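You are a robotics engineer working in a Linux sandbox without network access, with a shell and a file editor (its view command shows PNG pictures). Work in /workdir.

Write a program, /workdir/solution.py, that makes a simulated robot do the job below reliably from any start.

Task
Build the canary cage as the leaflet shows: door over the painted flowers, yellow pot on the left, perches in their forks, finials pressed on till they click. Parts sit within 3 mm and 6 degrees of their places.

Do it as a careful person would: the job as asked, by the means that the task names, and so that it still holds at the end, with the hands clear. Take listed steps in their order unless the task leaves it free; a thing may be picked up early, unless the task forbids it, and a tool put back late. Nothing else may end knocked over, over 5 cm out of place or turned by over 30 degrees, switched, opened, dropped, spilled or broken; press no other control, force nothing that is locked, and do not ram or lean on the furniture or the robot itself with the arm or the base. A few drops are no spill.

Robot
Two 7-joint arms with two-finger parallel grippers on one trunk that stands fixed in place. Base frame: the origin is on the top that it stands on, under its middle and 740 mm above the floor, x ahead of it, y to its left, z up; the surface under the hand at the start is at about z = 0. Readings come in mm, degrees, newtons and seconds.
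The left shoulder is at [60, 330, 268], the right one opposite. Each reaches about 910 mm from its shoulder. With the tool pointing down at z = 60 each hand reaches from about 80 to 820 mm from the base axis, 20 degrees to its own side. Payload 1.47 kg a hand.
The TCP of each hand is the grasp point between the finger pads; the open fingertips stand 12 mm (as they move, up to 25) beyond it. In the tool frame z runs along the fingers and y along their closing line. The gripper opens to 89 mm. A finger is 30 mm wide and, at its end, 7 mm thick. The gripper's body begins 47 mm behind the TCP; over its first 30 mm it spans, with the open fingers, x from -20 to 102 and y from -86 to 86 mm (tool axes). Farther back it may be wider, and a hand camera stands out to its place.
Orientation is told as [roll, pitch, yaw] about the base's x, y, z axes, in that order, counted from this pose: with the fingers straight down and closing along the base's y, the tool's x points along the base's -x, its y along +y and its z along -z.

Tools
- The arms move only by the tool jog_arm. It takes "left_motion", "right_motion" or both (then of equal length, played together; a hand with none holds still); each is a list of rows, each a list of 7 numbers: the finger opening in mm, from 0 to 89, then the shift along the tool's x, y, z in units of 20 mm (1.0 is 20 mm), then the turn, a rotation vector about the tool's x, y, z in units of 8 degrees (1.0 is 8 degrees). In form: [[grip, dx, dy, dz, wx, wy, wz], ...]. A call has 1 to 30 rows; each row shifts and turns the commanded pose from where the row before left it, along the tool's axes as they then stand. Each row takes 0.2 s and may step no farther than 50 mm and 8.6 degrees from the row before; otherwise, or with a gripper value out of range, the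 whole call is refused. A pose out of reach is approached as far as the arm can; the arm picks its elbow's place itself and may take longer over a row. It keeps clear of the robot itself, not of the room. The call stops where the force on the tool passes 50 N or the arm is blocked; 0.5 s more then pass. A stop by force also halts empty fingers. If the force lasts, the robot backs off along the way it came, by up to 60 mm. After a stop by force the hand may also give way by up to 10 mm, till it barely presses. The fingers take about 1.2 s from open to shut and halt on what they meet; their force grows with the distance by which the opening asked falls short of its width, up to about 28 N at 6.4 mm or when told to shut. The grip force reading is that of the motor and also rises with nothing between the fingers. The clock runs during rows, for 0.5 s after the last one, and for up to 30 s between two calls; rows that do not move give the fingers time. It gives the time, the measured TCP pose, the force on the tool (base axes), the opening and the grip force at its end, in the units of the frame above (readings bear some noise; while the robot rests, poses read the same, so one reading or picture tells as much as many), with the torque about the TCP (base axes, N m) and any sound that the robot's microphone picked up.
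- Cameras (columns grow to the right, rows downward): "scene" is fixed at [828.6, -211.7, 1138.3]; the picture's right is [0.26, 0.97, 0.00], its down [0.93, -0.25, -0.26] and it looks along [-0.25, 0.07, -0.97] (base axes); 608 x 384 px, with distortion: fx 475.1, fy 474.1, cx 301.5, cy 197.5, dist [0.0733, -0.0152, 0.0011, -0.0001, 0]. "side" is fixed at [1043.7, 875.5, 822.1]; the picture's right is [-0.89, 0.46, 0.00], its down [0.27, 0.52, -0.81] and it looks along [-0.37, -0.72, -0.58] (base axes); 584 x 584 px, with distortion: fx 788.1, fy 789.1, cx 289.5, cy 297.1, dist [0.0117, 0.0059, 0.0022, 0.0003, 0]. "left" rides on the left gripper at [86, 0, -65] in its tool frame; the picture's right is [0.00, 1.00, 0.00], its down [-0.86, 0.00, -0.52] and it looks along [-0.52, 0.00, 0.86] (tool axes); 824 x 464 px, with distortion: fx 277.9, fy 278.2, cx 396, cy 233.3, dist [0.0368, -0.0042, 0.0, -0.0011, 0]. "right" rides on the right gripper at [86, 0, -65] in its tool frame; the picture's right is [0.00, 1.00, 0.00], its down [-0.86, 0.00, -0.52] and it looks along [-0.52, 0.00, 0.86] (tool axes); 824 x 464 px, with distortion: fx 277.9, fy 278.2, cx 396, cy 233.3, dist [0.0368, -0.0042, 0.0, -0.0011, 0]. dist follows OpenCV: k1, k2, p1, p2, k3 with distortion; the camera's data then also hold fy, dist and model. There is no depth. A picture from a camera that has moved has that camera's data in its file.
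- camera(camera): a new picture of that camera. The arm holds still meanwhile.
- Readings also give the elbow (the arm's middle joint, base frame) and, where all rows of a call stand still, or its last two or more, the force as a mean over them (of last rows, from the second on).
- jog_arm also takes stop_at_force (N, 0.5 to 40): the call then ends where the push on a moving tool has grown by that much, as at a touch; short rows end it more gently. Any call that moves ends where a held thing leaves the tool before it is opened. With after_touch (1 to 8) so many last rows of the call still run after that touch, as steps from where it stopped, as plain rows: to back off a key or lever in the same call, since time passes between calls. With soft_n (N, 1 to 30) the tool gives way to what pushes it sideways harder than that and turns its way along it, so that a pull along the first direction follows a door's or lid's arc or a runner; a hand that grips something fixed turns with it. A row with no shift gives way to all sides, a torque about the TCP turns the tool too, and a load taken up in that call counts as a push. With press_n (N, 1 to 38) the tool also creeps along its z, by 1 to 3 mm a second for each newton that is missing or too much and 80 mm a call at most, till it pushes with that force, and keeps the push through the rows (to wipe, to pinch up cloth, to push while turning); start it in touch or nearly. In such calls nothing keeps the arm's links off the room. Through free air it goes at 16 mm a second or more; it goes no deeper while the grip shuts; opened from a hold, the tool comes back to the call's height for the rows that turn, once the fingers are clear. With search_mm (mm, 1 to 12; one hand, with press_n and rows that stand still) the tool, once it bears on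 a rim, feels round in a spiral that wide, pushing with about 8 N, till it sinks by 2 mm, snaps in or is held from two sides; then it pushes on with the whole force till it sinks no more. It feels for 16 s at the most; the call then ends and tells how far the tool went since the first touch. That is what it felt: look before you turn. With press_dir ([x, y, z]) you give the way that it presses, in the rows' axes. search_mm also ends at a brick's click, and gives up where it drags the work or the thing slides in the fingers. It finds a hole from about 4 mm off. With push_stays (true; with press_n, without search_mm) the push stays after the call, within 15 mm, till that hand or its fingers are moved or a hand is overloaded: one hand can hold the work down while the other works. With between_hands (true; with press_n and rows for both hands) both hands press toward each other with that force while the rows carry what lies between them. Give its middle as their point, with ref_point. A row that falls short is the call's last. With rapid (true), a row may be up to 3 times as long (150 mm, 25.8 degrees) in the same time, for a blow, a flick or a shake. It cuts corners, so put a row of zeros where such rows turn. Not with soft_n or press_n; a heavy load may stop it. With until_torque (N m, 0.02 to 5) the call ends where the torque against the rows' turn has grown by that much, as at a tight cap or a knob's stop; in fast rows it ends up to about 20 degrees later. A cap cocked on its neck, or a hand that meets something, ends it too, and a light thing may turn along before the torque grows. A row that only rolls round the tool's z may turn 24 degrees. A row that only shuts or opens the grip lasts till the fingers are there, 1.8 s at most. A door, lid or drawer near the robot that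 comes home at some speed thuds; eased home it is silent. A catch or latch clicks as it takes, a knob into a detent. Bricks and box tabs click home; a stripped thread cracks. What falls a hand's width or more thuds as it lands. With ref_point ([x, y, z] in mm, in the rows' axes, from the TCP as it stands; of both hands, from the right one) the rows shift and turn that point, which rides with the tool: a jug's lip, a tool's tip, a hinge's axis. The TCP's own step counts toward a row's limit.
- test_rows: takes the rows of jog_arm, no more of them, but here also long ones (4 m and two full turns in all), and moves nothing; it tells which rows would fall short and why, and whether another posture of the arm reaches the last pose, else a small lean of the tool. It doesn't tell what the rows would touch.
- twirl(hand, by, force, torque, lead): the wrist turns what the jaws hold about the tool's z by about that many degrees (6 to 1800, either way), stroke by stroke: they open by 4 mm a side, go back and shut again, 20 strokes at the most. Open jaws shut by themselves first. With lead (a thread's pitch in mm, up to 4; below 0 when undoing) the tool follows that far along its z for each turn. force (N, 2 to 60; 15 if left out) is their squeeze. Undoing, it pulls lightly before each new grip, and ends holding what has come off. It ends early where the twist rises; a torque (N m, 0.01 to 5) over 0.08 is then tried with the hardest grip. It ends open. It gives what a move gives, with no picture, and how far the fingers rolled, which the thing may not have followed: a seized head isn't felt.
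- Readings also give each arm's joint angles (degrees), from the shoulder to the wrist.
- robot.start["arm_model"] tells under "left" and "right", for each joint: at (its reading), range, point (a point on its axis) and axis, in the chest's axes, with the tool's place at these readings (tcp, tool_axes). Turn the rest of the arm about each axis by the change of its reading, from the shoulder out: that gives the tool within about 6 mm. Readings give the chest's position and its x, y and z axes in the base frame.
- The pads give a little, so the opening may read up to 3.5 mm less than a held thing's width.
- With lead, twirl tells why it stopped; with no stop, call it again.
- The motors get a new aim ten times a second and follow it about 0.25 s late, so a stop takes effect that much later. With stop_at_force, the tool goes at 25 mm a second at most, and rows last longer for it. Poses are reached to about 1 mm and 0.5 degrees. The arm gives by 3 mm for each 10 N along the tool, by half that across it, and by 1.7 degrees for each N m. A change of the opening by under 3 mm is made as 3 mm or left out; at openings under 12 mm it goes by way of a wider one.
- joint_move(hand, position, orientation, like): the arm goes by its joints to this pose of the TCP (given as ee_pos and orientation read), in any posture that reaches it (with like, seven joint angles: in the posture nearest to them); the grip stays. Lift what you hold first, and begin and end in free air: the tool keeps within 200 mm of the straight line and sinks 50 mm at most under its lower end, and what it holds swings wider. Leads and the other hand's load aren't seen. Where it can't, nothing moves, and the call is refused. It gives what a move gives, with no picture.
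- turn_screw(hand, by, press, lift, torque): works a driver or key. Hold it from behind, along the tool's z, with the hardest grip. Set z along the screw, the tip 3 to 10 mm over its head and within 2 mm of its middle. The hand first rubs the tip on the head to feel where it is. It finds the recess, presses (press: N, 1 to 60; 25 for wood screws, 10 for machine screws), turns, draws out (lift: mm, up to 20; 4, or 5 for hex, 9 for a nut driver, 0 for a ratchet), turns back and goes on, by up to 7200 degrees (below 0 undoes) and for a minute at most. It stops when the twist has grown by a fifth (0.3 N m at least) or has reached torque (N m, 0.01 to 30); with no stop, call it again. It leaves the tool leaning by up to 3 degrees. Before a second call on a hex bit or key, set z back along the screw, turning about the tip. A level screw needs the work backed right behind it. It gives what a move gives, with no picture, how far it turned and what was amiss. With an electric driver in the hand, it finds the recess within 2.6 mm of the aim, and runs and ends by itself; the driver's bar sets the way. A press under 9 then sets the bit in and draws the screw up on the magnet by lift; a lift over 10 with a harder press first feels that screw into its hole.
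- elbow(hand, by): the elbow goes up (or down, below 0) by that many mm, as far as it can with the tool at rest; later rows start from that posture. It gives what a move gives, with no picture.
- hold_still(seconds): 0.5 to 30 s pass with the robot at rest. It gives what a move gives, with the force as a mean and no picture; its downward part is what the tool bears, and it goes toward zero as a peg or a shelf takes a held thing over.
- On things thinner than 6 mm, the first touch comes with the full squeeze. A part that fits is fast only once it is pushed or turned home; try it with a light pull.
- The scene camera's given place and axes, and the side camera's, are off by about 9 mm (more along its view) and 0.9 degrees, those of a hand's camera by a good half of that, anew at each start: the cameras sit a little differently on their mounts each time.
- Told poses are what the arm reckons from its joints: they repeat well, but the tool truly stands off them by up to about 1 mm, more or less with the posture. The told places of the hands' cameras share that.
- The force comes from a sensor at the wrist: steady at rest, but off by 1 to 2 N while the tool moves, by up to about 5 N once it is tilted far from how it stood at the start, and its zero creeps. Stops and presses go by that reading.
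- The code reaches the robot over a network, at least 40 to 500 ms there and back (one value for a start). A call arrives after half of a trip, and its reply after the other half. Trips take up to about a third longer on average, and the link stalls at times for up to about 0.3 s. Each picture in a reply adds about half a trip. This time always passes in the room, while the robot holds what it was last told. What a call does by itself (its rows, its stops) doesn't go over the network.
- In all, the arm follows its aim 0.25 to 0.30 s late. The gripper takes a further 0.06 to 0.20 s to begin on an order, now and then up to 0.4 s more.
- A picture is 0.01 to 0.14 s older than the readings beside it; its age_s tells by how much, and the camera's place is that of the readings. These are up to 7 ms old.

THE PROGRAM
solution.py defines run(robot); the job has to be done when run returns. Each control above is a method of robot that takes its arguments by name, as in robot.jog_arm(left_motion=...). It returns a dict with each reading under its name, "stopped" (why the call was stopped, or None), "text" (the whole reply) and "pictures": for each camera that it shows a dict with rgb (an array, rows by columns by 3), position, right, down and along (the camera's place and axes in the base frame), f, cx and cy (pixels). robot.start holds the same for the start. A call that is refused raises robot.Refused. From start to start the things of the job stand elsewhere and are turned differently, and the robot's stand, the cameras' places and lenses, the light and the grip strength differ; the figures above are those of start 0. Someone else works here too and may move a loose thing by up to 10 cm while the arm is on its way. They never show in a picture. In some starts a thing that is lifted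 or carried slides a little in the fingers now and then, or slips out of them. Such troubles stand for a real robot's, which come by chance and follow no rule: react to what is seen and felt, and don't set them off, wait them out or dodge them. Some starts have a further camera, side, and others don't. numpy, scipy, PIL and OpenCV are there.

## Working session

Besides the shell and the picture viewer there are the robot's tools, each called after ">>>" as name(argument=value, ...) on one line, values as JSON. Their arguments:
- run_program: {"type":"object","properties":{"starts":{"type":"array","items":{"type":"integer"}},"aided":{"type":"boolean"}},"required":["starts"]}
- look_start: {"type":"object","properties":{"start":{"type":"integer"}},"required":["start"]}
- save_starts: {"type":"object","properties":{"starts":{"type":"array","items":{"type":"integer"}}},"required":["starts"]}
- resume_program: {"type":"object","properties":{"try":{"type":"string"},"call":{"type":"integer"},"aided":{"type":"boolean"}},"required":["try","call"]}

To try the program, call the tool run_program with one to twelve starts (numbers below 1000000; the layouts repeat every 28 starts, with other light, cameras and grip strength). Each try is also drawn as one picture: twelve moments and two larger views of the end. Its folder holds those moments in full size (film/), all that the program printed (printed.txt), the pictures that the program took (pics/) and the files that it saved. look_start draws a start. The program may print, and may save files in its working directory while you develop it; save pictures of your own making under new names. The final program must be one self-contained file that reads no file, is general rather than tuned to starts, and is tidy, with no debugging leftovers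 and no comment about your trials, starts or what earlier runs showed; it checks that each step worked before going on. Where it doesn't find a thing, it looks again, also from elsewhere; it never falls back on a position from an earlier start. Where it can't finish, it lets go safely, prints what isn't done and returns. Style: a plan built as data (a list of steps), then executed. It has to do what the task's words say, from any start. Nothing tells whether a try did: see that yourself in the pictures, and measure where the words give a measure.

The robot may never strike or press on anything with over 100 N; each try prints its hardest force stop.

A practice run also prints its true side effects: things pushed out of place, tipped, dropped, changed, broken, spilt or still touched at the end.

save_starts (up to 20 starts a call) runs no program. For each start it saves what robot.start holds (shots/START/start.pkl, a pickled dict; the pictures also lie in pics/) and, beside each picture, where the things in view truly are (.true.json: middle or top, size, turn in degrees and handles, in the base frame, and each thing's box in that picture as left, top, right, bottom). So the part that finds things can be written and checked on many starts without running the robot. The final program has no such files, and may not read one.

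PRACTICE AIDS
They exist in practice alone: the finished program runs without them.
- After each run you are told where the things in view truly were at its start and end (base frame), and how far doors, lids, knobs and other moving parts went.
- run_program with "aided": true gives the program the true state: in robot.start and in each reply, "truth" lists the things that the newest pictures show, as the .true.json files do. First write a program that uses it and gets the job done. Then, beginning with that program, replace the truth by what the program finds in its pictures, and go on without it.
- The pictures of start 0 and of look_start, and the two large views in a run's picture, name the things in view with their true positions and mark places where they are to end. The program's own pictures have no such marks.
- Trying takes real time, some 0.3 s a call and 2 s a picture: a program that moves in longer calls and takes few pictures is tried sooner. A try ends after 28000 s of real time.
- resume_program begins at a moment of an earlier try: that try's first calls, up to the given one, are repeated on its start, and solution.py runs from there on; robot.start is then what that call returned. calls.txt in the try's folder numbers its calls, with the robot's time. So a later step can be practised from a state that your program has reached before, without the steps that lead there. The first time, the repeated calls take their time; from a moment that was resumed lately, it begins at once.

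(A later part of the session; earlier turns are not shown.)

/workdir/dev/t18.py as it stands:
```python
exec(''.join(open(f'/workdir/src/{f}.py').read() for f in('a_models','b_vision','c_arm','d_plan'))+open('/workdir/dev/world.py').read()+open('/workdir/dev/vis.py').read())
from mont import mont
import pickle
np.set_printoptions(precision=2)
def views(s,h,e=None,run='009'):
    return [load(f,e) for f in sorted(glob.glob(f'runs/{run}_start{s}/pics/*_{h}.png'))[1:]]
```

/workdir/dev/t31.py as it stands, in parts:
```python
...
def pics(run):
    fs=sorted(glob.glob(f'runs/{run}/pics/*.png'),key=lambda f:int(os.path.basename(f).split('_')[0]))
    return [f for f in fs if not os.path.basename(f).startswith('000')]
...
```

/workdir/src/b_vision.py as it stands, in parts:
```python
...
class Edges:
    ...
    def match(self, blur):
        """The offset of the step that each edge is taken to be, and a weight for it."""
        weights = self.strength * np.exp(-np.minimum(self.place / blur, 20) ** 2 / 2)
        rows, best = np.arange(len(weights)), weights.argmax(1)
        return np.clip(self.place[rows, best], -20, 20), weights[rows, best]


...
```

>>> run_program(starts=[24,2,4,0,3,7,25,26], aided=true)

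```text
start 24: the program ran to its end; ended at 1035 s after 657 calls; force stops 0; side effects: none; picture: runs/023_start24/film.png
truly, at the start (base frame, mm): cage base middle [569.0, -174.0, 17.0], turned -152.0 degrees; floor tray middle [678.0, -417.0, 23.0], turned 90.0 degrees; cage roof middle [498.0, -465.0, 65.0], turned 90.0 degrees; corner post middle [430.0, 253.0, 106.0], turned 90.0 degrees; corner post middle [485.0, 253.0, 106.0], turned 90.0 degrees; corner post middle [540.0, 253.0, 106.0], turned 90.0 degrees; corner post middle [595.0, 253.0, 106.0], turned 90.0 degrees; door panel middle [570.0, 95.0, 84.0], turned 90.0 degrees; back panel middle [527.0, 95.0, 84.0], turned -90.0 degrees; end panel middle [470.0, 130.0, 84.0], turned 90.0 degrees; end panel middle [422.0, 130.0, 84.0], turned 90.0 degrees; perch middle [625.0, 65.0, 28.0], turned 90.0 degrees; perch middle [668.0, 65.0, 28.0], turned 90.0 degrees; seed pot middle [630.0, 180.0, 29.0], turned 90.0 degrees; water pot middle [696.0, 199.0, 29.0], turned -74.0 degrees; finial middle [705.0, -540.0, 29.0], turned 90.0 degrees
truly, at the end (base frame, mm): cage base middle [569.0, -174.0, 17.0], turned -152.0 degrees; floor tray middle [570.0, -174.0, 33.0], turned -152.0 degrees; cage roof middle [568.0, -175.0, 226.0], turned -152.0 degrees; corner post middle [629.0, -63.0, 102.0], turned -152.0 degrees; corner post middle [509.0, -286.0, 102.0], turned 28.0 degrees; corner post middle [695.0, -187.0, 102.0], turned 119.0 degrees; corner post middle [443.0, -162.0, 102.0], turned -63.0 degrees; door panel middle [538.0, -117.0, 104.0], turned -152.0 degrees; back panel middle [599.0, -230.0, 104.0], turned 28.0 degrees; end panel middle [476.0, -223.0, 104.0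], turned -62.0 degrees; end panel middle [662.0, -125.0, 104.0], turned -62.0 degrees; perch middle [609.0, -154.0, 109.0], turned -62.0 degrees; perch middle [529.0, -195.0, 109.0], turned 118.0 degrees; seed pot middle [619.0, -148.0, 43.0], turned -103.0 degrees; water pot middle [522.0, -200.0, 43.0], turned 66.0 degrees; finial middle [705.0, -540.0, 29.0], turned 90.0 degrees
Stopped at finial put on : no grasp brings the finial to its place

start 2: the program ran to its end; ended at 734 s after 443 calls; force stops 0; side effects: none; picture: runs/023_start2/film.png
truly, at the start (base frame, mm): cage base middle [528.0, -171.0, 17.0], turned -174.0 degrees; floor tray middle [653.0, -418.0, 23.0], turned 92.0 degrees; cage roof middle [474.0, -470.0, 65.0], turned 92.0 degrees; corner post middle [426.0, 250.0, 106.0], turned 95.0 degrees; corner post middle [481.0, 255.0, 106.0], turned 95.0 degrees; corner post middle [535.0, 259.0, 106.0], turned 95.0 degrees; corner post middle [590.0, 264.0, 106.0], turned 95.0 degrees; door panel middle [579.0, 105.0, 84.0], turned 95.0 degrees; back panel middle [536.0, 101.0, 84.0], turned -85.0 degrees; end panel middle [476.0, 131.0, 84.0], turned 95.0 degrees; end panel middle [428.0, 127.0, 84.0], turned 95.0 degrees; perch middle [636.0, 79.0, 28.0], turned 95.0 degrees; perch middle [679.0, 83.0, 28.0], turned 95.0 degrees; seed pot middle [631.0, 194.0, 29.0], turned 95.0 degrees; water pot middle [666.0, 279.0, 29.0], turned -13.0 degrees; finial middle [683.0, -540.0, 29.0], turned 92.0 degrees
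truly, at the end (base frame, mm): cage base middle [527.0, -172.0, 17.0], turned -175.0 degrees; floor tray middle [527.0, -172.0, 33.0], turned -175.0 degrees; cage roof middle [474.0, -470.0, 65.0], turned 92.0 degrees; corner post middle [625.0, -92.0, 102.0], turned -175.0 degrees; corner post middle [638.0, -232.0, 102.0], turned 94.0 degrees; corner post middle [429.0, -251.0, 102.0], turned 5.0 degrees; corner post middle [416.0, -112.0, 102.0], turned -85.0 degrees; door panel middle [579.0, 105.0, 84.0], turned 95.0 degrees; back panel middle [531.0, 154.0, 94.0], turned -85.0 degrees; end panel middle [476.0, 131.0, 84.0], turned 95.0 degrees; end panel middle [428.0, 127.0, 84.0], turned 95.0 degrees; perch middle [636.0, 79.0, 28.0], turned 95.0 degrees; perch middle [679.0, 83.0, 28.0], turned 95.0 degrees; seed pot middle [581.0, -167.0, 43.0], turned -56.0 degrees; water pot middle [471.0, -177.0, 43.0], turned 28.0 degrees; finial middle [683.0, -540.0, 29.0], turned 92.0 degrees
Stopped at back panel fitted : the right arm does not reach that far

start 4: the program ran to its end; ended at 811 s after 468 calls; force stops 0; side effects: cage front panel is still touched; picture: runs/023_start4/film.png
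truly, at the start (base frame, mm): cage base middle [590.0, -170.0, 17.0], turned 90.0 degrees; floor tray middle [676.0, -432.0, 23.0], turned 86.0 degrees; cage roof middle [493.0, -468.0, 65.0], turned 86.0 degrees; corner post middle [430.0, 253.0, 106.0], turned 90.0 degrees; corner post middle [485.0, 253.0, 106.0], turned 90.0 degrees; corner post middle [540.0, 253.0, 106.0], turned 90.0 degrees; corner post middle [595.0, 253.0, 106.0], turned 90.0 degrees; door panel middle [570.0, 95.0, 84.0], turned 90.0 degrees; back panel middle [527.0, 95.0, 84.0], turned -90.0 degrees; end panel middle [470.0, 130.0, 84.0], turned 90.0 degrees; end panel middle [422.0, 130.0, 84.0], turned 90.0 degrees; perch middle [625.0, 65.0, 28.0], turned 90.0 degrees; perch middle [668.0, 65.0, 28.0], turned 90.0 degrees; seed pot middle [630.0, 180.0, 29.0], turned 90.0 degrees; water pot middle [667.0, 254.0, 29.0], turned -9.0 degrees; finial middle [748.0, -552.0, 15.0], turned 22.0 degrees
truly, at the end (base frame, mm): cage base middle [597.0, -164.0, 17.0], turned 94.0 degrees; floor tray middle [598.0, -163.0, 33.0], turned -86.0 degrees; cage roof middle [493.0, -468.0, 65.0], turned 86.0 degrees; corner post middle [674.0, -264.0, 102.0], turned 94.0 degrees; corner post middle [535.0, -273.0, 102.0], turned 4.0 degrees; corner post middle [521.0, -65.0, 102.0], turned -86.0 degrees; corner post middle [660.0, -55.0, 102.0], turned -176.0 degrees; door panel middle [655.0, -119.0, 293.0], turned 90.0 degrees; back panel middle [535.0, -168.0, 104.0], turned -86.0 degrees; end panel middle [591.0, -60.0, 104.0], turned 4.0 degrees; end panel middle [605.0, -269.0, 104.0], turned 3.0 degrees; perch middle [625.0, 65.0, 28.0], turned 90.0 degrees; perch middle [668.0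, 65.0, 28.0], turned 90.0 degrees; seed pot middle [601.0, -219.0, 43.0], turned -172.0 degrees; water pot middle [593.0, -108.0, 43.0], turned -44.0 degrees; finial middle [748.0, -552.0, 15.0], turned 22.0 degrees
Stopped at door panel fitted : the right arm does not reach that far

start 0: the program ran to its end; ended at 1527 s after 1058 calls; force stops 0; side effects: none; picture: runs/023_start0/film.png
truly, at the start (base frame, mm): cage base middle [564.0, -171.0, 17.0], turned 5.0 degrees; floor tray middle [664.0, -442.0, 23.0], turned 96.0 degrees; cage roof middle [507.0, -560.0, 65.0], turned -91.0 degrees; corner post middle [428.0, 261.0, 106.0], turned 92.0 degrees; corner post middle [483.0, 263.0, 106.0], turned 92.0 degrees; corner post middle [538.0, 265.0, 106.0], turned 92.0 degrees; corner post middle [593.0, 268.0, 106.0], turned 92.0 degrees; door panel middle [575.0, 109.0, 84.0], turned 92.0 degrees; back panel middle [532.0, 107.0, 84.0], turned -88.0 degrees; end panel middle [473.0, 139.0, 84.0], turned 92.0 degrees; end panel middle [425.0, 137.0, 84.0], turned 92.0 degrees; perch middle [631.0, 81.0, 28.0], turned 92.0 degrees; perch middle [674.0, 83.0, 28.0], turned 92.0 degrees; seed pot middle [723.0, 108.0, 29.0], turned -99.0 degrees; water pot middle [773.0, 227.0, 18.0], turned -89.0 degrees; finial middle [732.0, -565.0, 23.0], turned -138.0 degrees
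truly, at the end (base frame, mm): cage base middle [564.0, -172.0, 17.0], turned 4.0 degrees; floor tray middle [564.0, -172.0, 33.0], turned -175.0 degrees; cage roof middle [507.0, -560.0, 65.0], turned -91.0 degrees; corner post middle [674.0, -233.0, 102.0], turned 93.0 degrees; corner post middle [454.0, -110.0, 102.0], turned -87.0 degrees; corner post middle [664.0, -94.0, 102.0], turned -176.0 degrees; corner post middle [465.0, -249.0, 102.0], turned 4.0 degrees; door panel middle [570.0, -236.0, 104.0], turned 4.0 degrees; back panel middle [559.0, -109.0, 104.0], turned -175.0 degrees; end panel middle [478.0, 15.0, 89.0], turned 92.0 degrees; end panel middle [670.0, -162.0, 104.0], turned -86.0 degrees; perch middle [521.0, -175.0, 109.0], turned 95.0 degrees; perch middle [674.0, 83.0, 28.0], turned 92.0 degrees; seed pot middle [508.0, -177.0, 43.0], turned -79.0 degrees; water pot middle [619.0, -167.0, 43.0], turned -40.0 degrees; finial middle [734.0, -568.0, 23.0], turned -42.0 degrees
Stopped at perch fitted : the perch 2 is not to be found

start 3: the program ran to its end; ended at 1738 s after 992 calls; force stops 0; side effects: none; picture: runs/023_start3/film.png
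truly, at the start (base frame, mm): cage base middle [559.0, -140.0, 17.0], turned 178.0 degrees; floor tray middle [676.0, -382.0, 23.0], turned 94.0 degrees; cage roof middle [483.0, -561.0, 65.0], turned -100.0 degrees; corner post middle [433.0, 246.0, 106.0], turned 93.0 degrees; corner post middle [488.0, 248.0, 106.0], turned 93.0 degrees; corner post middle [543.0, 251.0, 106.0], turned 93.0 degrees; corner post middle [598.0, 253.0, 106.0], turned 93.0 degrees; door panel middle [580.0, 94.0, 84.0], turned 93.0 degrees; back panel middle [537.0, 92.0, 84.0], turned -87.0 degrees; end panel middle [479.0, 125.0, 84.0], turned 93.0 degrees; end panel middle [431.0, 123.0, 84.0], turned 93.0 degrees; perch middle [636.0, 67.0, 28.0], turned 93.0 degrees; perch middle [679.0, 68.0, 28.0], turned 93.0 degrees; seed pot middle [636.0, 182.0, 29.0], turned 93.0 degrees; water pot middle [689.0, 270.0, 29.0], turned 67.0 degrees; finial middle [700.0, -561.0, 22.0], turned -43.0 degrees
truly, at the end (base frame, mm): cage base middle [559.0, -140.0, 17.0], turned 178.0 degrees; floor tray middle [558.0, -140.0, 33.0], turned 178.0 degrees; cage roof middle [560.0, -140.0, 226.0], turned -2.0 degrees; corner post middle [667.0, -74.0, 102.0], turned 178.0 degrees; corner post middle [661.0, -214.0, 102.0], turned 87.0 degrees; corner post middle [451.0, -205.0, 102.0], turned -2.0 degrees; corner post middle [457.0, -65.0, 102.0], turned -92.0 degrees; door panel middle [562.0, -75.0, 104.0], turned 177.0 degrees; back panel middle [556.0, -203.0, 104.0], turned -3.0 degrees; end panel middle [454.0, -135.0, 104.0], turned 88.0 degrees; end panel middle [664.0, -145.0, 104.0], turned -92.0 degrees; perch middle [603.0, -140.0, 109.0], turned 87.0 degrees; perch middle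 [514.0, -137.0, 109.0], turned 87.0 degrees; seed pot middle [614.0, -142.0, 43.0], turned -92.0 degrees; water pot middle [502.0, -138.0, 43.0], turned 69.0 degrees; finial middle [457.0, -65.0, 197.0], turned 106.0 degrees
Stopped at finial put on : the finial 3 is not to be found

start 7: the program ran to its end; ended at 1145 s after 720 calls; force stops 0; side effects: none; picture: runs/023_start7/film.png
truly, at the start (base frame, mm): cage base middle [607.0, -160.0, 17.0], turned -15.0 degrees; floor tray middle [690.0, -422.0, 23.0], turned 53.0 degrees; cage roof middle [481.0, -533.0, 65.0], turned -97.0 degrees; corner post middle [433.0, 264.0, 106.0], turned 90.0 degrees; corner post middle [488.0, 263.0, 106.0], turned 90.0 degrees; corner post middle [543.0, 263.0, 106.0], turned 90.0 degrees; corner post middle [598.0, 263.0, 106.0], turned 90.0 degrees; door panel middle [572.0, 105.0, 84.0], turned 90.0 degrees; back panel middle [529.0, 105.0, 84.0], turned -90.0 degrees; end panel middle [472.0, 140.0, 84.0], turned 90.0 degrees; end panel middle [424.0, 141.0, 84.0], turned 90.0 degrees; perch middle [627.0, 75.0, 28.0], turned 90.0 degrees; perch middle [670.0, 75.0, 28.0], turned 90.0 degrees; seed pot middle [659.0, 181.0, 29.0], turned -77.0 degrees; water pot middle [735.0, 272.0, 29.0], turned 13.0 degrees; finial middle [707.0, -560.0, 29.0], turned 86.0 degrees
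truly, at the end (base frame, mm): cage base middle [607.0, -160.0, 17.0], turned -15.0 degrees; floor tray middle [606.0, -160.0, 33.0], turned -15.0 degrees; cage roof middle [481.0, -533.0, 65.0], turned -97.0 degrees; corner post middle [487.0, -201.0, 102.0], turned -15.0 degrees; corner post middle [690.0, -254.0, 102.0], turned 76.0 degrees; corner post middle [523.0, -65.0, 102.0], turned -105.0 degrees; corner post middle [726.0, -119.0, 102.0], turned 165.0 degrees; door panel middle [572.0, 105.0, 84.0], turned 90.0 degrees; back panel middle [623.0, -99.0, 104.0], turned 165.0 degrees; end panel middle [472.0, 139.0, 91.0], turned 90.0 degrees; end panel middle [505.0, -133.0, 104.0], turned 75.0 degrees; perch middle [627.0, 75.0, 28.0], turned 90.0 degrees; perch middle [670.0, 75.0, 28.0], turned 90.0 degrees; seed pot middle [552.0, -146.0, 43.0], turned -56.0 degrees; water pot middle [658.0, -174.0, 43.0], turned -51.0 degrees; finial middle [707.0, -560.0, 29.0], turned 86.0 degrees
Stopped at end panel fitted : the right arm does not reach that far

start 25: the program ran to its end; ended at 1074 s after 804 calls; force stops 0; side effects: none; picture: runs/023_start25/film.png
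truly, at the start (base frame, mm): cage base middle [580.0, -164.0, 17.0], turned -158.0 degrees; floor tray middle [689.0, -419.0, 23.0], turned 93.0 degrees; cage roof middle [512.0, -476.0, 65.0], turned 93.0 degrees; corner post middle [424.0, 257.0, 106.0], turned 94.0 degrees; corner post middle [479.0, 261.0, 106.0], turned 94.0 degrees; corner post middle [534.0, 265.0, 106.0], turned 94.0 degrees; corner post middle [588.0, 269.0, 106.0], turned 94.0 degrees; door panel middle [575.0, 109.0, 84.0], turned 94.0 degrees; back panel middle [532.0, 106.0, 84.0], turned -86.0 degrees; end panel middle [472.0, 137.0, 84.0], turned 94.0 degrees; end panel middle [425.0, 134.0, 84.0], turned 94.0 degrees; perch middle [632.0, 83.0, 28.0], turned 94.0 degrees; perch middle [674.0, 86.0, 28.0], turned 94.0 degrees; seed pot middle [649.0, 193.0, 29.0], turned 173.0 degrees; water pot middle [752.0, 233.0, 22.0], turned -45.0 degrees; finial middle [737.0, -536.0, 23.0], turned -95.0 degrees
truly, at the end (base frame, mm): cage base middle [580.0, -164.0, 17.0], turned -158.0 degrees; floor tray middle [579.0, -163.0, 33.0], turned -158.0 degrees; cage roof middle [512.0, -476.0, 65.0], turned 93.0 degrees; corner post middle [424.0, 257.0, 106.0], turned 94.0 degrees; corner post middle [479.0, 261.0, 106.0], turned 94.0 degrees; corner post middle [534.0, 265.0, 106.0], turned 94.0 degrees; corner post middle [588.0, 269.0, 106.0], turned 94.0 degrees; door panel middle [575.0, 109.0, 84.0], turned 94.0 degrees; back panel middle [532.0, 106.0, 84.0], turned -86.0 degrees; end panel middle [472.0, 137.0, 84.0], turned 94.0 degrees; end panel middle [425.0, 134.0, 84.0], turned 94.0 degrees; perch middle [632.0, 83.0, 28.0], turned 94.0 degrees; perch middle [674.0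, 86.0, 28.0], turned 94.0 degrees; seed pot middle [629.0, -142.0, 43.0], turned -94.0 degrees; water pot middle [527.0, -184.0, 43.0], turned -52.0 degrees; finial middle [740.0, -536.0, 22.0], turned -5.0 degrees
Stopped at blue pot fitted : the blue pot does not go in

start 26: the program ran to its end; ended at 841 s after 606 calls; force stops 0; side effects: none; picture: runs/023_start26/film.png
truly, at the start (base frame, mm): cage base middle [628.0, -192.0, 17.0], turned 176.0 degrees; floor tray middle [680.0, -415.0, 23.0], turned 92.0 degrees; cage roof middle [486.0, -540.0, 65.0], turned -93.0 degrees; corner post middle [433.0, 197.0, 106.0], turned 93.0 degrees; corner post middle [488.0, 200.0, 106.0], turned 93.0 degrees; corner post middle [543.0, 202.0, 106.0], turned 93.0 degrees; corner post middle [598.0, 205.0, 106.0], turned 93.0 degrees; door panel middle [580.0, 46.0, 84.0], turned 93.0 degrees; back panel middle [537.0, 44.0, 84.0], turned -87.0 degrees; end panel middle [479.0, 76.0, 84.0], turned 93.0 degrees; end panel middle [431.0, 74.0, 84.0], turned 93.0 degrees; perch middle [637.0, 18.0, 28.0], turned 93.0 degrees; perch middle [679.0, 20.0, 28.0], turned 93.0 degrees; seed pot middle [671.0, 135.0, 29.0], turned -66.0 degrees; water pot middle [737.0, 202.0, 29.0], turned 161.0 degrees; finial middle [717.0, -548.0, 23.0], turned -179.0 degrees
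truly, at the end (base frame, mm): cage base middle [628.0, -192.0, 17.0], turned 176.0 degrees; floor tray middle [706.0, -407.0, 23.0], turned 97.0 degrees; cage roof middle [486.0, -540.0, 65.0], turned -93.0 degrees; corner post middle [433.0, 197.0, 106.0], turned 93.0 degrees; corner post middle [488.0, 200.0, 106.0], turned 93.0 degrees; corner post middle [543.0, 202.0, 106.0], turned 93.0 degrees; corner post middle [598.0, 205.0, 106.0], turned 93.0 degrees; door panel middle [580.0, 46.0, 84.0], turned 93.0 degrees; back panel middle [537.0, 44.0, 84.0], turned -87.0 degrees; end panel middle [479.0, 76.0, 84.0], turned 93.0 degrees; end panel middle [431.0, 74.0, 84.0], turned 93.0 degrees; perch middle [637.0, 18.0, 28.0], turned 93.0 degrees; perch middle [679.0, 20.0, 28.0], turned 93.0 degrees; seed pot middle [671.0, 135.0, 29.0], turned -66.0 degrees; water pot middle [737.0, 202.0, 29.0], turned 161.0 degrees; finial middle [717.0, -545.0, 22.0], turned 92.0 degrees
Stopped at tray fitted : the tray does not go in
```

```bash
cd /workdir; cat dev/lg.sh; for s in 24 2 4 0 3 7 25 26; do echo "--- $s"; grep -E '^==|!!|heard' runs/023_start$s/log.txt | awk '/^==/{printf "%s@%s ", $2, $(NF-2); next} {print ""; print substr($0,1,130)}' | grep -v '^$' | uniq -c | cut -c5-400; done
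```

```text
#!/bin/bash
# lg.sh RUN FROM [N] [all]
f=runs/$1/log.txt
if [ -n "$4" ]; then sed -n "/^== $2 /,\$p" $f; else sed -n "/^== $2 /,\$p" $f | grep -v '^   #'; fi | sed -E 's/ [0-9]+\.[0-9]s$//; s/\[0\.0, -?0\.0, 1\.0\]|\[-0\.0, -?0\.0, 1\.0\]/up/g; s/  +/ /g; s/measure_//' | cut -c1-${W:-150} | head -${3:-40}
--- 24
  1 0@0 1@4 2@5 3@55 4@59 5@78 6@110 7@168 8@204 9@240 10@273 11@305 12@337 13@368 14@395 15@425 16@453 17@482 18@513 19@552 20@625 
  1    #634 t998 jog r12 [627.4 -63.7 233.6] w0.0 F[ 0.9  0.3 39.5] j3=1 {'press_n': 38.0}  ['heard: snap']
  1 21@635 
  1  !! Lost no grasp brings the finial to its place
--- 2
  1 0@0 1@4 2@5 3@51 4@55 5@75 
  1  !! Trouble the tray is not where it was
  1 6@114 7@152 8@243 9@276 10@308 11@339 12@373 
  1  !! Trouble the back panel does not go in
  1  !! NoWay the right arm does not reach that far
--- 4
  1 0@0 1@4 2@5 3@52 4@56 5@73 6@106 7@165 8@227 9@263 10@294 11@324 12@356 13@386 14@416 15@443 
  1  !! Trouble the cage is not where it was
  1  !! NoWay the right arm does not reach that far
--- 0
  1 0@0 1@4 2@5 3@51 4@55 5@74 6@113 
  2  !! Trouble the yellow pot does not go in
  1 7@296 
  2  !! Trouble the blue pot does not go in
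  1 8@578 9@610 10@644 11@674 12@703 13@734 14@761 
  1  !! Trouble the end panel 2 does not go in
  1 15@895 16@924 17@951 
  1  !! Trouble the perch 2 is not where it was
  1  !! Lost the perch 2 is not to be found
--- 3
  1 0@0 1@4 2@5 3@55 4@59 5@79 6@117 7@166 
  1  !! Trouble the blue pot is not where it was
  1  !! Trouble the blue pot does not go in
  1 8@321 9@354 10@386 11@416 12@451 13@482 14@510 15@547 16@574 17@603 18@635 19@678 20@743 
  1    #747 t1290 jog r12 [659.8 -77.2 234.2] w0.0 F[0.5 0.4 3.4] j3=1 {'press_n': 38.0} stopped in row 12 (right hand): the arm was b
  1 21@748 22@824 
  1    #829 t1440 jog r12 [457.6 -64.1 234.2] w0.0 F[ 0.1  0.8 39.8] j3=-6 {'press_n': 38.0}  ['heard: snap']
  1 23@830 24@880 
  1    #884 t1536 jog r12 [ 449.9 -203.9  234.1] w0.0 F[ 0.2  0.7 40.3] j3=2 {'press_n': 38.0}  ['heard: snap']
  1 25@885 
  1  !! Lost the finial 3 is not to be found
--- 7
  1 0@0 1@4 2@5 3@54 4@58 5@78 6@108 7@155 8@202 9@233 10@264 11@296 12@328 13@361 14@389 
  8  !! NoWay the right arm does not reach that far
--- 25
  1 0@0 1@4 2@5 3@54 4@58 5@77 6@125 7@212 
  7  !! Trouble the blue pot does not go in
--- 26
  1 0@0 1@4 2@5 3@54 4@58 5@78 
  8  !! Trouble the tray does not go in
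```

```bash
cd /workdir && W=170 dev/lg.sh 023_start26 5 48 all
```

```text
== 5 tray fitted call 78 real 332
 > locate
 #79 t173 joi r [ 675. -414.5 164.4] w88.7 F[ 0.6 0.7 -0.6] j3=-0 
 #82 t177 joi r [ 678.6 -413.4 164.7] w88.7 F[ 0.4 0.8 -0.6] j3=-0 
 #83 t180 joi r [ 683.3 -412.5 163.9] w88.7 F[ 0.4 0.8 -0.7] j3=-1 
 recognise tray pics[81, 85] r15 1.20/0.68/412(679.9 -415.5 13.2|-88.3|[0.01, -0.0, 1.0]) 1.20/0.68/412(679.9 -415.5 13.1|-88.3|[0.01, -0.0, 1.0]) 1.13/0.68/412(679.9 -41
 LEG tray right final c3.9 at[ 0. -48.7 29.9] z[0.0, 0.0, -1.0] (679.9 -415.5 13.2|-88.3|[0.01, -0.0, 1.0])>(628.3 -192.1 23.9|-3.6|up)
 > take
 #86 t184 jog r3 [ 683.2 -412.5 163.7] w15.9 F[ 0.4 0.9 -0.8] j3=-1 
 #87 t186 joi r [ 631.5 -417.3 98.6] w15.9 F[ 0.4 0.6 -0.5] j3=1 
 fit look_again<take tray pics[89] sup 0.68 n186 d[ 0.6 -0.1 0.3 0. -0.3 0.1] -> (680.6 -415.6 13.5|-88.2|up) 0.1s T[-0.6 0.6 0.5] t0
 #90 t189 jog r1 [ 631.8 -417.3 98.7] w15.9 F[ 0.4 0.6 -0.5] j3=1 
 #91 t192 jog r10 [ 632.4 -417.4 52.4] w15.9 F[ 0.5 0.7 -0.5] j3=0 {'stop_at_force': 6.0} 
 #92 t194 jog r5 [ 632.1 -417.3 43.1] w15.9 F[ 0.4 0.8 -0.6] j3=0 {'stop_at_force': 6.0} 
 fit look_again<take tray pics[94] sup 0.63 n132 d[ 0.3 0.3 0.1 0.2 -0.2 0.1] -> (680.9 -415.3 13.6|-88.1|up) 0.1s T[-0.8 0.3 0.4] t0
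 #95 t197 jog r3 [ 632.1 -417.3 43.2] w2.9 F[ 0.6 0.8 -0.5] j3=0 
 #96 t199 jog r6 [ 631.5 -417. 83.5] w2.9 F[ 0.4 0.7 -1.9] j3=0 
 > put
 #97 t201 joi r [ 625.5 -240.5 78.6] w2.9 F[ 0. 0.8 -1.6] j3=-0 
 fit load1<aim tray pics[99] sup 0.65 n121 d[-0.9 -0.1 0. -0.1 -0.2 -0.3] -> (627.2 -191.7 48.7|-3.3|up) 0.1s T[ 0.8 -0.4 0.3] t1
 fit load2<aim tray pics[99] sup 0.66 n121 d[-1.2 -0.3 0.5 0.1 -0.1 -0.3] -> (627.0 -191.5 48.4|-3.3|up) 0.1s T[ 1. -0.5 0.6] t1
 fit cage<aim base pics[99] sup 0.79 n45 d[ 0.8 0. -0.2 0. 0. 0. ] -> (629.2 -192.2 -0.2|176.4|up) 0.1s T[-1.2 0.2 0.2] t0
 #100 t204 jog r1 [ 627.4 -241.1 78.1] w2.9 F[ 0.3 0.5 -1.6] j3=-0 
 > lower
 #101 t205 jog r1 [ 627.6 -241.1 68.6] w2.9 F[ 0.4 0.6 -1.7] j3=-0 
 #102 t207 jog r7 [ 628.4 -241. 60.9] w2.9 F[-1.1 0.4 3.6] j3=-0 {'stop_at_force': 6.0} 
 fit load1<lower tray pics[104] sup 0.63 n120 d[-0.8 0.2 0.3 0.1 0.7 -0.4] -> (631.2 -192.4 31.1|-3.7|[-0.03, -0.0, 1.0]) 0.1s T[ 1.1 0.4 -0.1] t2
 fit load2<lower tray pics[104] sup 0.63 n120 d[-0.8 0.2 0.3 0.1 0.7 -0.4] -> (631.2 -192.4 31.1|-3.7|[-0.03, -0.01, 1.0]) 0.1s T[ 1.1 0.4 -0.1] t2
 < lower False
 #105 t210 jog r3 [ 626.8 -241. 75.1] w2.9 F[ 0.4 0.8 -2. ] j3=-0 
 #106 t211 jog r1 [ 627.7 -241.1 78.8] w2.9 F[ 0.2 1. -1.9] j3=0 
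 fit load1<aim tray pics[108] sup 0.66 n120 d[-0.9 0.2 0.1 0.1 0.6 -0.5] -> (629.3 -192.4 49.0|-3.6|up) 0.1s T[ 0.8 0.4 -0. ] t0
 fit load2<aim tray pics[108] sup 0.63 n121 d[-1.1 0.1 0.3 0.1 0.6 -0.4] -> (629.1 -192.3 48.9|-3.7|up) 0.1s T[0.9 0.3 0.1] t0
 fit cage<aim base pics[108] sup 0.94 n39 d[-1.3 -0.1 -0.4 0.1 0. 0. ] -> (627.9 -192.3 -0.4|176.4|up) 0.1s T[0.1 0.3 0.4] t0
 #109 t214 jog r1 [ 627.6 -241. 78.6] w2.9 F[ 0.2 0.8 -1.8] j3=0 
 > lower
 #110 t215 jog r1 [ 627.2 -240.9 68.8] w2.9 F[ 0.2 0.9 -1.8] j3=0 
 #111 t217 jog r7 [ 628.1 -240.9 61.4] w2.9 F[-1.5 0.1 3.4] j3=-0 {'stop_at_force': 6.0} 
 fit load1<lower tray pics[113] sup 0.65 n120 d[-1. -0.2 0.1 0.3 0.8 -0.5] -> (630.4 -191.8 31.9|-3.6|[-0.02, -0.01, 1.0]) 0.1s T[ 0.8 -0.2 0.1] t1
 fit load2<lower tray pics[113] sup 0.65 n120 d[-1. -0.2 0.1 0.2 0.8 -0.5] -> (630.4 -191.8 31.9|-3.6|[-0.02, -0.01, 1.0]) 0.1s T[ 0.8 -0.2 0.1] t1
 < lower False
 #114 t220 jog r3 [ 627.2 -240.8 74.3] w2.9 F[ 0.4 0.8 -1.9] j3=-0 
 #115 t221 jog r1 [ 627.8 -241.1 78. ] w2.9 F[ 0.2 0.7 -2.1] j3=-0 
 fit load1<aim tray pics[117] sup 0.65 n120 d[-1.1 -0. 0. 0.1 0.9 -0.5] -> (629.1 -192.2 48.6|-3.6|up) 0.1s T[0.9 0.2 0.4] t1
 fit load2<aim tray pics[117] sup 0.66 n120 d[-1.1 -0. 0. 0.1 0.9 -0.5] -> (629.1 -192.2 48.6|-3.6|up) 0.1s T[0.9 0.2 0.4] t1
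 fit cage<aim base pics[117] sup 0.81 n45 d[ 1.5 -0. -0.3 0.1 0.1 -0.1] -> (630.6 -192.1 -0.3|176.3|up) 0.1s T[-2.6 0.2 0.3] t0
 #118 t224 jog r1 [ 628.7 -241.3 77.9] w2.9 F[ 0.3 0.8 -1.8] j3=-0 
 > lower
```

```bash
cd /workdir && W=170 dev/lg.sh 023_start25 6 200 all | grep -E 'fit|LEG|<|!!|==|stop_at' | head -50
```

```text
== 6 yellow pot fitted call 125 real 431
 LEG yellow pot left final c3.9 at[-6.3 0. 35.4] z[0.26, -0.0, -0.97] (648.9 192.6 15.4|-101.1|up)>(631.4 -143.3 28.6|-7.7|up)
 fit look_again<take yellow pot pics[141] sup 0.69 n114 d[ 0.3 -0.3 1.3 -0.7 0.1 -0. ] -> (649.2 192.1 16.7|-11.2|[0.0, 0.01, 1.0]) 0.1s T[-0.2 0.7 -2.7] t0
 #143 t246 jog l10 [650.9 201.4 60.3] w49.9 F[0. 0.4 0. ] j3=3 {'stop_at_force': 6.0} 
 #144 t247 jog l5 [650.1 198.4 51.5] w49.9 F[-0.2 0.6 -0.2] j3=3 {'stop_at_force': 6.0} 
 fit look_again<take yellow pot pics[146] sup 0.51 n138 d[ 0.1 -0.7 0.4 -0.3 0.1 -0.1] -> (649.3 191.3 17.1|-11.2|[0.0, 0.02, 1.0]) 0.1s T[-0.3 1.5 -3.1] t0
 fit load1<aim yellow pot pics[154] sup 0.44 n134 d[ 0.2 -0.3 -0. -0.4 0.1 -0. ] -> (631.4 -143.4 52.7|-7.9|[-0.01, 0.0, 1.0]) 0.1s T[-1.2 0.4 -3.7] t0
 fit load2<aim yellow pot pics[154] sup 0.43 n134 d[ 0.2 -0.3 -0. -0.4 0.2 -0. ] -> (631.4 -143.4 52.7|-7.9|[-0.01, 0.0, 1.0]) 0.1s T[-1.2 0.4 -3.7] t0
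 fit cage<aim base pics[154] sup 0.71 n127 d[-0.3 -0. 0.5 0.3 0.1 0.2] -> (580.3 -164.0 0.5|-157.6|up) 0.1s T[-0.4 0.1 -0.5] t0
 #157 t265 jog l11 [ 624.5 -143. 65.9] w36.1 F[-0.3 -0.1 0.5] j3=-2 {'stop_at_force': 6.0} stopped in row 11 (left hand): the force on the tool changed by as much as was 
 fit load1<lower yellow pot pics[159] sup 0.47 n109 d[-0.2 -0.2 0.2 -0.4 0.9 -0. ] -> (631.1 -142.8 31.8|-7.8|[-0.01, -0.0, 1.0]) 0.1s T[-0.9 -0.1 -3.8] t1
 fit load2<lower yellow pot pics[159] sup 0.47 n109 d[-0.1 -0.2 0.1 -0.4 1.1 -0. ] -> (631.2 -142.9 31.9|-7.8|[-0.02, -0.0, 1.0]) 0.1s T[-0.9 -0.1 -3.9] t1
 < lower False
 fit load1<aim yellow pot pics[162] sup 0.44 n135 d[-0.2 -0.3 0.2 -0.3 0.4 -0. ] -> (631.0 -143.1 51.4|-7.8|[-0.0, -0.01, 1.0]) 0.1s T[-0.9 0.2 -3.4] t1
 fit load2<aim yellow pot pics[162] sup 0.43 n134 d[-0.2 -0.3 0.2 -0.3 0.4 -0. ] -> (631.0 -143.1 51.4|-7.8|[-0.0, -0.01, 1.0]) 0.1s T[-0.9 0.2 -3.4] t1
 fit cage<aim base pics[162] sup 0.79 n113 d[-0.4 0.4 0.5 0. -0.1 -0.1] -> (580.0 -163.7 0.5|-157.6|up) 0.1s T[ 0.1 -0.3 -0.5] t0
 #165 t274 jog l11 [ 625.2 -141.7 66.4] w36.1 F[-0.3 0.1 0. ] j3=-1 {'stop_at_force': 6.0} stopped in row 11 (left hand): the force on the tool changed by as much as was 
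 fit load1<lower yellow pot pics[167] sup 0.46 n109 d[-0.2 -0.2 -0. -0.2 1.1 -0. ] -> (631.2 -142.0 31.9|-7.8|[-0.01, 0.0, 1.0]) 0.1s T[-1.1 -0.1 -3.9] t1
 fit load2<lower yellow pot pics[167] sup 0.45 n109 d[-0.1 -0.2 -0.1 -0.2 1.3 -0. ] -> (631.4 -142.0 32.0|-7.8|[-0.01, 0.0, 1.0]) 0.1s T[-1.2 -0. -4. ] t1
 < lower False
 fit load1<aim yellow pot pics[171] sup 0.44 n134 d[-0. -0.2 0.1 -0.3 0.4 -0. ] -> (630.0 -142.6 51.9|-7.7|[0.01, -0.01, 1.0]) 0.1s T[-1.1 -0.3 -3.9] t1
 fit load2<aim yellow pot pics[171] sup 0.44 n134 d[-0. -0.2 0.1 -0.3 0.5 -0. ] -> (630.0 -142.6 51.9|-7.7|[0.01, -0.01, 1.0]) 0.1s T[-1.1 -0.3 -3.9] t1
 fit cage<aim base pics[171] sup 0.79 n131 d[-0.3 0.2 0.5 -0.3 -0.2 -0. ] -> (579.8 -163.6 0.5|-157.6|[-0.0, 0.01, 1.0]) 0.1s T[ 0.3 -0.5 -0.5] t0
 #174 t283 jog l11 [ 623.6 -141.9 66. ] w36.1 F[0.7 0.8 0.4] j3=-2 {'stop_at_force': 6.0} stopped in row 11 (left hand): the force on the tool changed by as much as was a
 fit load1<lower yellow pot pics[176] sup 0.47 n106 d[ 0. 0. -0.3 -0.3 1.4 0. ] -> (630.5 -142.5 31.8|-7.8|[-0.02, 0.01, 1.0]) 0.1s T[-1.2 0.5 -3.8] t0
 fit load2<lower yellow pot pics[176] sup 0.45 n106 d[ 0.1 0. -0.5 -0.3 1.8 0. ] -> (630.8 -142.6 32.1|-7.8|[-0.03, 0.01, 1.0]) 0.1s T[-1.4 0.5 -4. ] t0
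 < lower False
 fit load1<aim yellow pot pics[180] sup 0.44 n132 d[-0. 0.1 -0.1 -0.3 1.3 0. ] -> (629.6 -142.2 51.6|-7.8|[0.0, 0.01, 1.0]) 0.1s T[-1.6 0.1 -3.6] t1
 fit load2<aim yellow pot pics[180] sup 0.43 n132 d[ 0.1 0.1 -0.2 -0.3 1.5 0. ] -> (629.8 -142.2 51.7|-7.8|[-0.0, 0.01, 1.0]) 0.1s T[-1.7 0.2 -3.7] t1
 fit cage<aim base pics[180] sup 0.81 n131 d[-0.1 0.1 0.8 -0.2 -0.2 0.1] -> (579.7 -163.5 0.8|-157.5|up) 0.1s T[ 0.4 -0.5 -0.8] t0
 #183 t293 jog l11 [ 623.8 -141.4 66.2] w36.1 F[0.6 0. 0.4] j3=-1 {'stop_at_force': 6.0} stopped in row 11 (left hand): the force on the tool changed by as much as was as
 fit load1<lower yellow pot pics[185] sup 0.46 n106 d[ 0.1 -0. -0. -0.2 2.3 -0. ] -> (630.3 -142.3 31.8|-7.8|[-0.02, 0.01, 1.0]) 0.1s T[-1. 0.2 -3.8] t0
 fit load2<lower yellow pot pics[185] sup 0.44 n105 d[ 0.2 -0. -0.2 -0.2 2.8 -0. ] -> (630.6 -142.4 32.0|-7.8|[-0.03, 0.01, 1.0]) 0.1s T[-1.2 0.2 -4. ] t0
 < lower True
 fit cage<sits_right base pics[189] sup 0.89 n196 d[ 0.1 -0.2 0.2 -0.1 -0.1 0. ] -> (579.8 -163.7 0.2|-157.5|up) 0.1s T[ 0.2 -0.3 -0.2] t0
 fit sits_right<g yellow pot pics[189] sup 0.73 n94 d[-1.7 0.6 3. 0.2 1.3 -0. ] -> (628.5 -142.0 30.8|-7.8|[0.02, -0.0, 1.0]) 0.1s T[ 0.2 -0. -2.8] t0
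 < sits_right False
 fit cage<sits_right base pics[196, 200] sup 0.64 n327 d[ 0.5 -0.3 1. 0.1 -0.4 -0. ] -> (580.4 -163.9 1.0|-157.5|[-0.01, -0.0, 1.0]) 0.2s T[-0.3 -0. -1. ] t0
 fit sits_right<g yellow pot pics[196, 200] sup 0.58 n201 d[-1.4 1. 2.5 -0.8 0.2 -0. ] -> (629.6 -142.1 31.4|-7.8|[-0.0, 0.01, 1.0]) 0.1s T[-0.5 -0.1 -3.4] t0
 < sits_right False
 < verify False
 fit cage<sits_right base pics[209, 212] sup 0.67 n350 d[-0.5 1.4 0.7 -0. 0. -0.1] -> (579.9 -162.5 0.7|-157.6|up) 0.2s T[ 0.1 -1.5 -0.7] t0
 fit sits_right<g yellow pot pics[209, 212] sup 0.62 n188 d[-1.6 0.7 1.5 0.1 -1.1 -0. ] -> (629.4 -140.8 29.7|-7.8|[-0.02, -0.0, 1.0]) 0.1s T[-0.1 -1.2 -1.7] t0
 < sits_right True
 < verify True
== 7 blue pot fitted call 212 real 584
 LEG blue pot left final c5.8 at[-10.8 0. 35.5] z[0.71, -0.0, -0.71] (743.4 232.8 10.2|3.3|[0.54, 0.03, 0.84])>(529.0 -183.5 28.2|7.4|up)
 fit look_again<take blue pot pics[225] sup 0.63 n112 d[ 0.7 0.1 1.1 -0. 0.7 0.5] -> (744.0 232.8 11.4|-176.3|[0.55, 0.03, 0.84]) 0.1s T[-0.2 -0.3 -1.9] t34
 #227 t355 jog l10 [752.7 233.1 55.8] w49.9 F[-0.3 -0.2 -0.7] j3=0 {'stop_at_force': 6.0} 
 #228 t357 jog l5 [754.5 233.4 47.2] w49.9 F[-0.5 0.3 -0.8] j3=0 {'stop_at_force': 6.0} 
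```

```bash
cd /workdir && cat dev/ov.py; python dev/ov.py 420 3 023_start25:0141,0146,0154_measure_load1,0159_measure_load1,0189_sits,0200_sits
```

```text
import sys,cv2,glob,numpy as np
# ov.py H cols RUN:pattern ...
H,cols=int(sys.argv[1]),int(sys.argv[2]);ims=[]
for a in sys.argv[3:]:
    run,pats=a.split(':')
    for p in pats.split(','):
        for f in sorted(glob.glob(f'/workdir/runs/{run}/ov/{p.zfill(4) if p.isdigit() else p}*')):
            i=cv2.imread(f);s=min(H/i.shape[0],1500/cols*1.3/i.shape[1]);i=cv2.resize(i,None,fx=s,fy=s,interpolation=cv2.INTER_CUBIC if s>1 else cv2.INTER_AREA)
            i=np.pad(i,((0,H-i.shape[0]),(0,3),(0,0))) if i.shape[0]<=H else i[:H]
            cv2.putText(i,f.split('/')[-1][:4],(3,16),0,.5,(0,255,0),1);ims.append(i)
rows=[np.hstack(ims[k:k+cols]) for k in range(0,len(ims),cols)];W=max(r.shape[1] for r in rows)
cv2.imwrite('/workdir/v/a.png',np.vstack([np.pad(r,((0,0),(0,W-r.shape[1]),(0,0))) for r in rows]));print(W,len(ims))
1318 6
```

View /workdir/v/a.png

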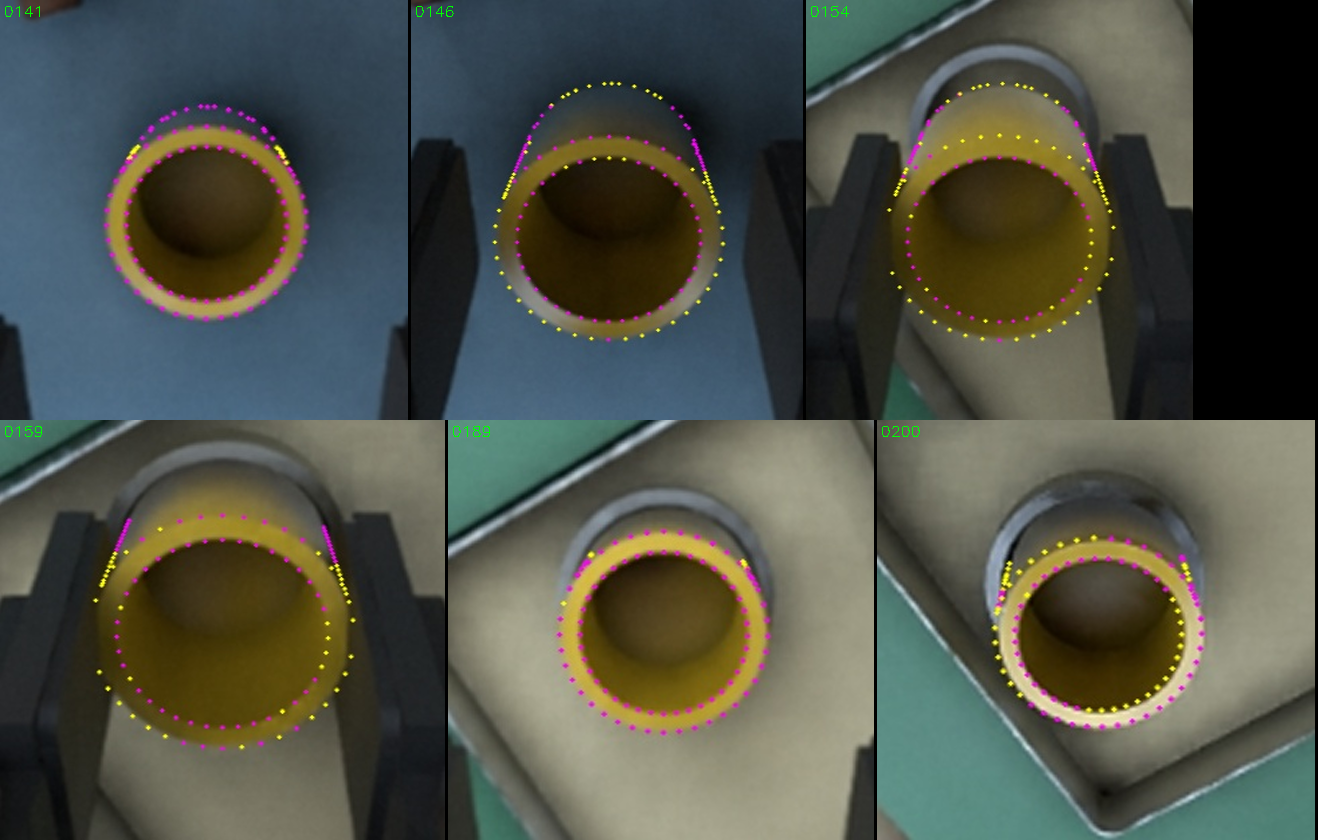

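```bash
cd /workdir && cat > dev/stat.py <<'EOF'
import sys,re,glob,numpy as np,collections
D=collections.defaultdict(list)
for pat in sys.argv[1:]:
  for f in glob.glob(f'/workdir/runs/{pat}/log.txt'):
    for l in open(f):
        m=re.match(r'\s+fit (\w+)<(\w+) (.*?) pics.*sup ([\d.]+) n(\d+).*T\[(.*?)\]',l)
        if m and m[1] not in('measure_load2','measure_load8'): D[(m[3],m[1].replace('measure_',''))].append([float(m[4]),int(m[5]),*map(float,m[6].split())])
for k in sorted(D):
    a=np.array(D[k]);xy=np.hypot(a[:,2],a[:,3])
    print('%-24s n%3d sup %.2f/%.2f xy %.1f/%.1f/%.1f z %.1f [%.1f %.1f]'%(' '.join(k),len(a),np.median(a[:,0]),a[:,0].min(),np.median(xy),np.percentile(xy,90),xy.max(),np.median(a[:,4]),a[:,4].min(),a[:,4].max()))
EOF
python dev/stat.py '023_*'; ls dev
```

```text
back panel load1         n 14 sup 0.58/0.24 xy 1.7/11.2/15.9 z 1.2 [-1.0 17.5]
back panel look_again    n 20 sup 0.59/0.48 xy 1.7/3.3/4.3 z -0.3 [-1.1 0.7]
back panel sits_right    n  8 sup 0.69/0.62 xy 1.9/2.6/2.6 z -1.1 [-2.5 -0.3]
base cage                n281 sup 0.74/0.00 xy 0.8/2.3/20.6 z -0.4 [-1.6 0.9]
base find_big_things     n  7 sup 0.87/0.51 xy 20.7/26.1/27.2 z -0.1 [-1.0 0.5]
base find_front          n  8 sup 0.92/0.86 xy 1.0/1.4/1.4 z -0.1 [-1.0 0.6]
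blue pot load1           n135 sup 0.53/0.42 xy 1.2/3.2/4.3 z -3.5 [-4.4 3.9]
blue pot look_again      n 38 sup 0.60/0.49 xy 1.3/3.2/3.7 z -2.7 [-3.5 0.5]
blue pot sits_right      n 15 sup 0.67/0.45 xy 1.4/2.1/2.3 z -2.6 [-3.9 1.8]
end load1                n 31 sup 0.64/0.42 xy 1.6/4.7/7.7 z -0.4 [-3.1 1.4]
end look_again           n 36 sup 0.73/0.50 xy 1.5/3.8/10.0 z -0.1 [-0.9 0.5]
end sits_right           n  9 sup 0.71/0.60 xy 1.5/2.6/3.5 z -0.5 [-1.2 0.5]
finial load1             n  2 sup 0.47/0.43 xy 1.9/2.6/2.7 z -0.7 [-0.8 -0.6]
finial look_again        n  2 sup 0.69/0.65 xy 0.2/0.3/0.3 z -1.6 [-1.7 -1.6]
finial sits_right        n  1 sup 0.59/0.59 xy 1.4/1.4/1.4 z -1.1 [-1.1 -1.1]
perch load1              n 10 sup 0.61/0.37 xy 1.3/2.0/2.1 z 0.3 [-1.5 1.3]
perch look_again         n 11 sup 0.64/0.38 xy 1.4/1.8/2.2 z 0.8 [-1.0 1.5]
perch sits_right         n  5 sup 0.76/0.53 xy 1.6/2.2/2.2 z -0.8 [-1.8 0.6]
post load1               n 49 sup 0.71/0.51 xy 1.0/2.2/3.2 z 0.5 [-1.0 2.5]
post look_again          n 48 sup 0.67/0.51 xy 0.9/1.7/2.5 z -0.2 [-1.0 0.7]
post sits_right          n 24 sup 0.74/0.55 xy 1.0/2.1/2.6 z 0.1 [-0.7 0.9]
roof find_big_things     n  5 sup 0.81/0.65 xy 19.5/24.5/24.7 z 14.4 [13.9 14.6]
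roof load1               n  5 sup 0.91/0.85 xy 0.8/0.9/0.9 z -0.1 [-0.6 0.6]
roof look_again          n  4 sup 0.88/0.82 xy 2.4/2.8/2.9 z 0.0 [-0.3 0.5]
roof sits_right          n  2 sup 0.82/0.82 xy 0.8/0.9/0.9 z 0.4 [-0.1 0.8]
tray load1               n103 sup 0.65/0.58 xy 0.9/1.3/1.6 z 0.3 [-1.5 1.0]
tray look_again          n 30 sup 0.67/0.59 xy 0.9/2.1/2.2 z 0.3 [-1.2 1.0]
tray sits_right          n  7 sup 0.77/0.65 xy 1.0/1.4/1.7 z -0.4 [-0.7 0.5]
yellow pot load1         n 44 sup 0.54/0.42 xy 2.0/2.8/3.6 z -2.9 [-3.9 -0.6]
yellow pot look_again    n 18 sup 0.64/0.47 xy 1.3/2.6/2.8 z -1.8 [-3.1 -0.9]
yellow pot sits_right    n 13 sup 0.68/0.48 xy 1.2/2.4/3.6 z -2.5 [-3.4 1.1]
cal9.pkl
e4.pkl
e4l.pkl
e_survey.py
ed.py
lg.sh
lib0.py
lib1.py
meas.py
mont.py
ov.py
stat.py
t1.py
t10.py
t11.py
t12.py
t13.py
t14.py
t15.py
t16.py
t17.py
t18.py
t19.py
t2.py
t20.py
t21.py
t22.py
t23.py
t24.py
t25.py
t26.py
t27.py
t28.py
t3.py
t30.py
t31.py
t32.py
t4.py
t5.py
t6.py
t7.py
t8.py
t9.py
truth.py
vis.py
world.py
x1.py
z_log.py
```

```bash
cd /workdir && head -30 dev/t31.py; ls runs/023_start25/ runs/023_start25/pics | head -20; ls runs/023_start25/pics | wc -l; cat runs/023_start25/pics/$(ls runs/023_start25/pics | grep json | sed -n 30p) | head -c 700
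```

```text
exec(open('/workdir/dev/t18.py').read())
import re
def pics(run):
    fs=sorted(glob.glob(f'runs/{run}/pics/*.png'),key=lambda f:int(os.path.basename(f).split('_')[0]))
    return [f for f in fs if not os.path.basename(f).startswith('000')]
for s in (0,1,2,3,7,9,12,21,25,26,28,33):
    W=truth_world(s%28);out=[]
    for h in ('left','right'):
      for v in views(s,h):
        sol=[x for p in W.values() for x in p.solids(True)]
        for i in range(1,5):
            p=W[f'post {i}'].pose
            for nm,pts in (('top',grid((-6,),(-6,0),[165.6])),('side',np.array([(a*10.6,b*10.6,z) for a,b in((-1,0),(0,-1)) for z in (70,110,140)]))):
                P=apply(p,pts);ok=v.sees(P,sol)
                if ok.any():out+=[(nm,*[np.median(v.pick(t,v.project(P[ok]))) for t in v.tones])]
        for nm,P in (('mat',apply(W['board'].pose,grid((130,150),(-100,0,100),[15]))),('green',apply(W['base'].pose,grid((-60,0,60),(-70,70),[35])))):
            ok=v.sees(P,sol)
            if ok.any():out+=[(nm+h[0],*[np.median(v.pick(t,v.project(P[ok]))) for t in v.tones])]
    print(s,*[n+str(np.round(np.median([o[1:3] for o in out if o[0]==n],0),2)) for n in('top','side','matl','greenl','greenr') if any(o[0]==n for o in out)])
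runs/023_start25/:
calls.txt
film
film.png
fits.pkl
log.txt
ov
pics
printed.txt
solution.py
st

runs/023_start25/pics:
000_left.json
000_left.png
000_right.json
000_right.png
000_scene.json
000_scene.png
000_side.json
342
{"position": [678.8, -178.2, 144.0], "right": [0.3748, -0.9271, -0.0077], "down": [-0.7903, -0.3238, 0.5202], "along": [-0.4847, -0.1889, -0.8541], "f": 277.9, "cx": 396.0, "cy": 233.3, "fy": 278.2, "dist": [0.0368, -0.0042, 0.0, -0.0011, 0], "model": "radial", "age_s": 0.063}
```

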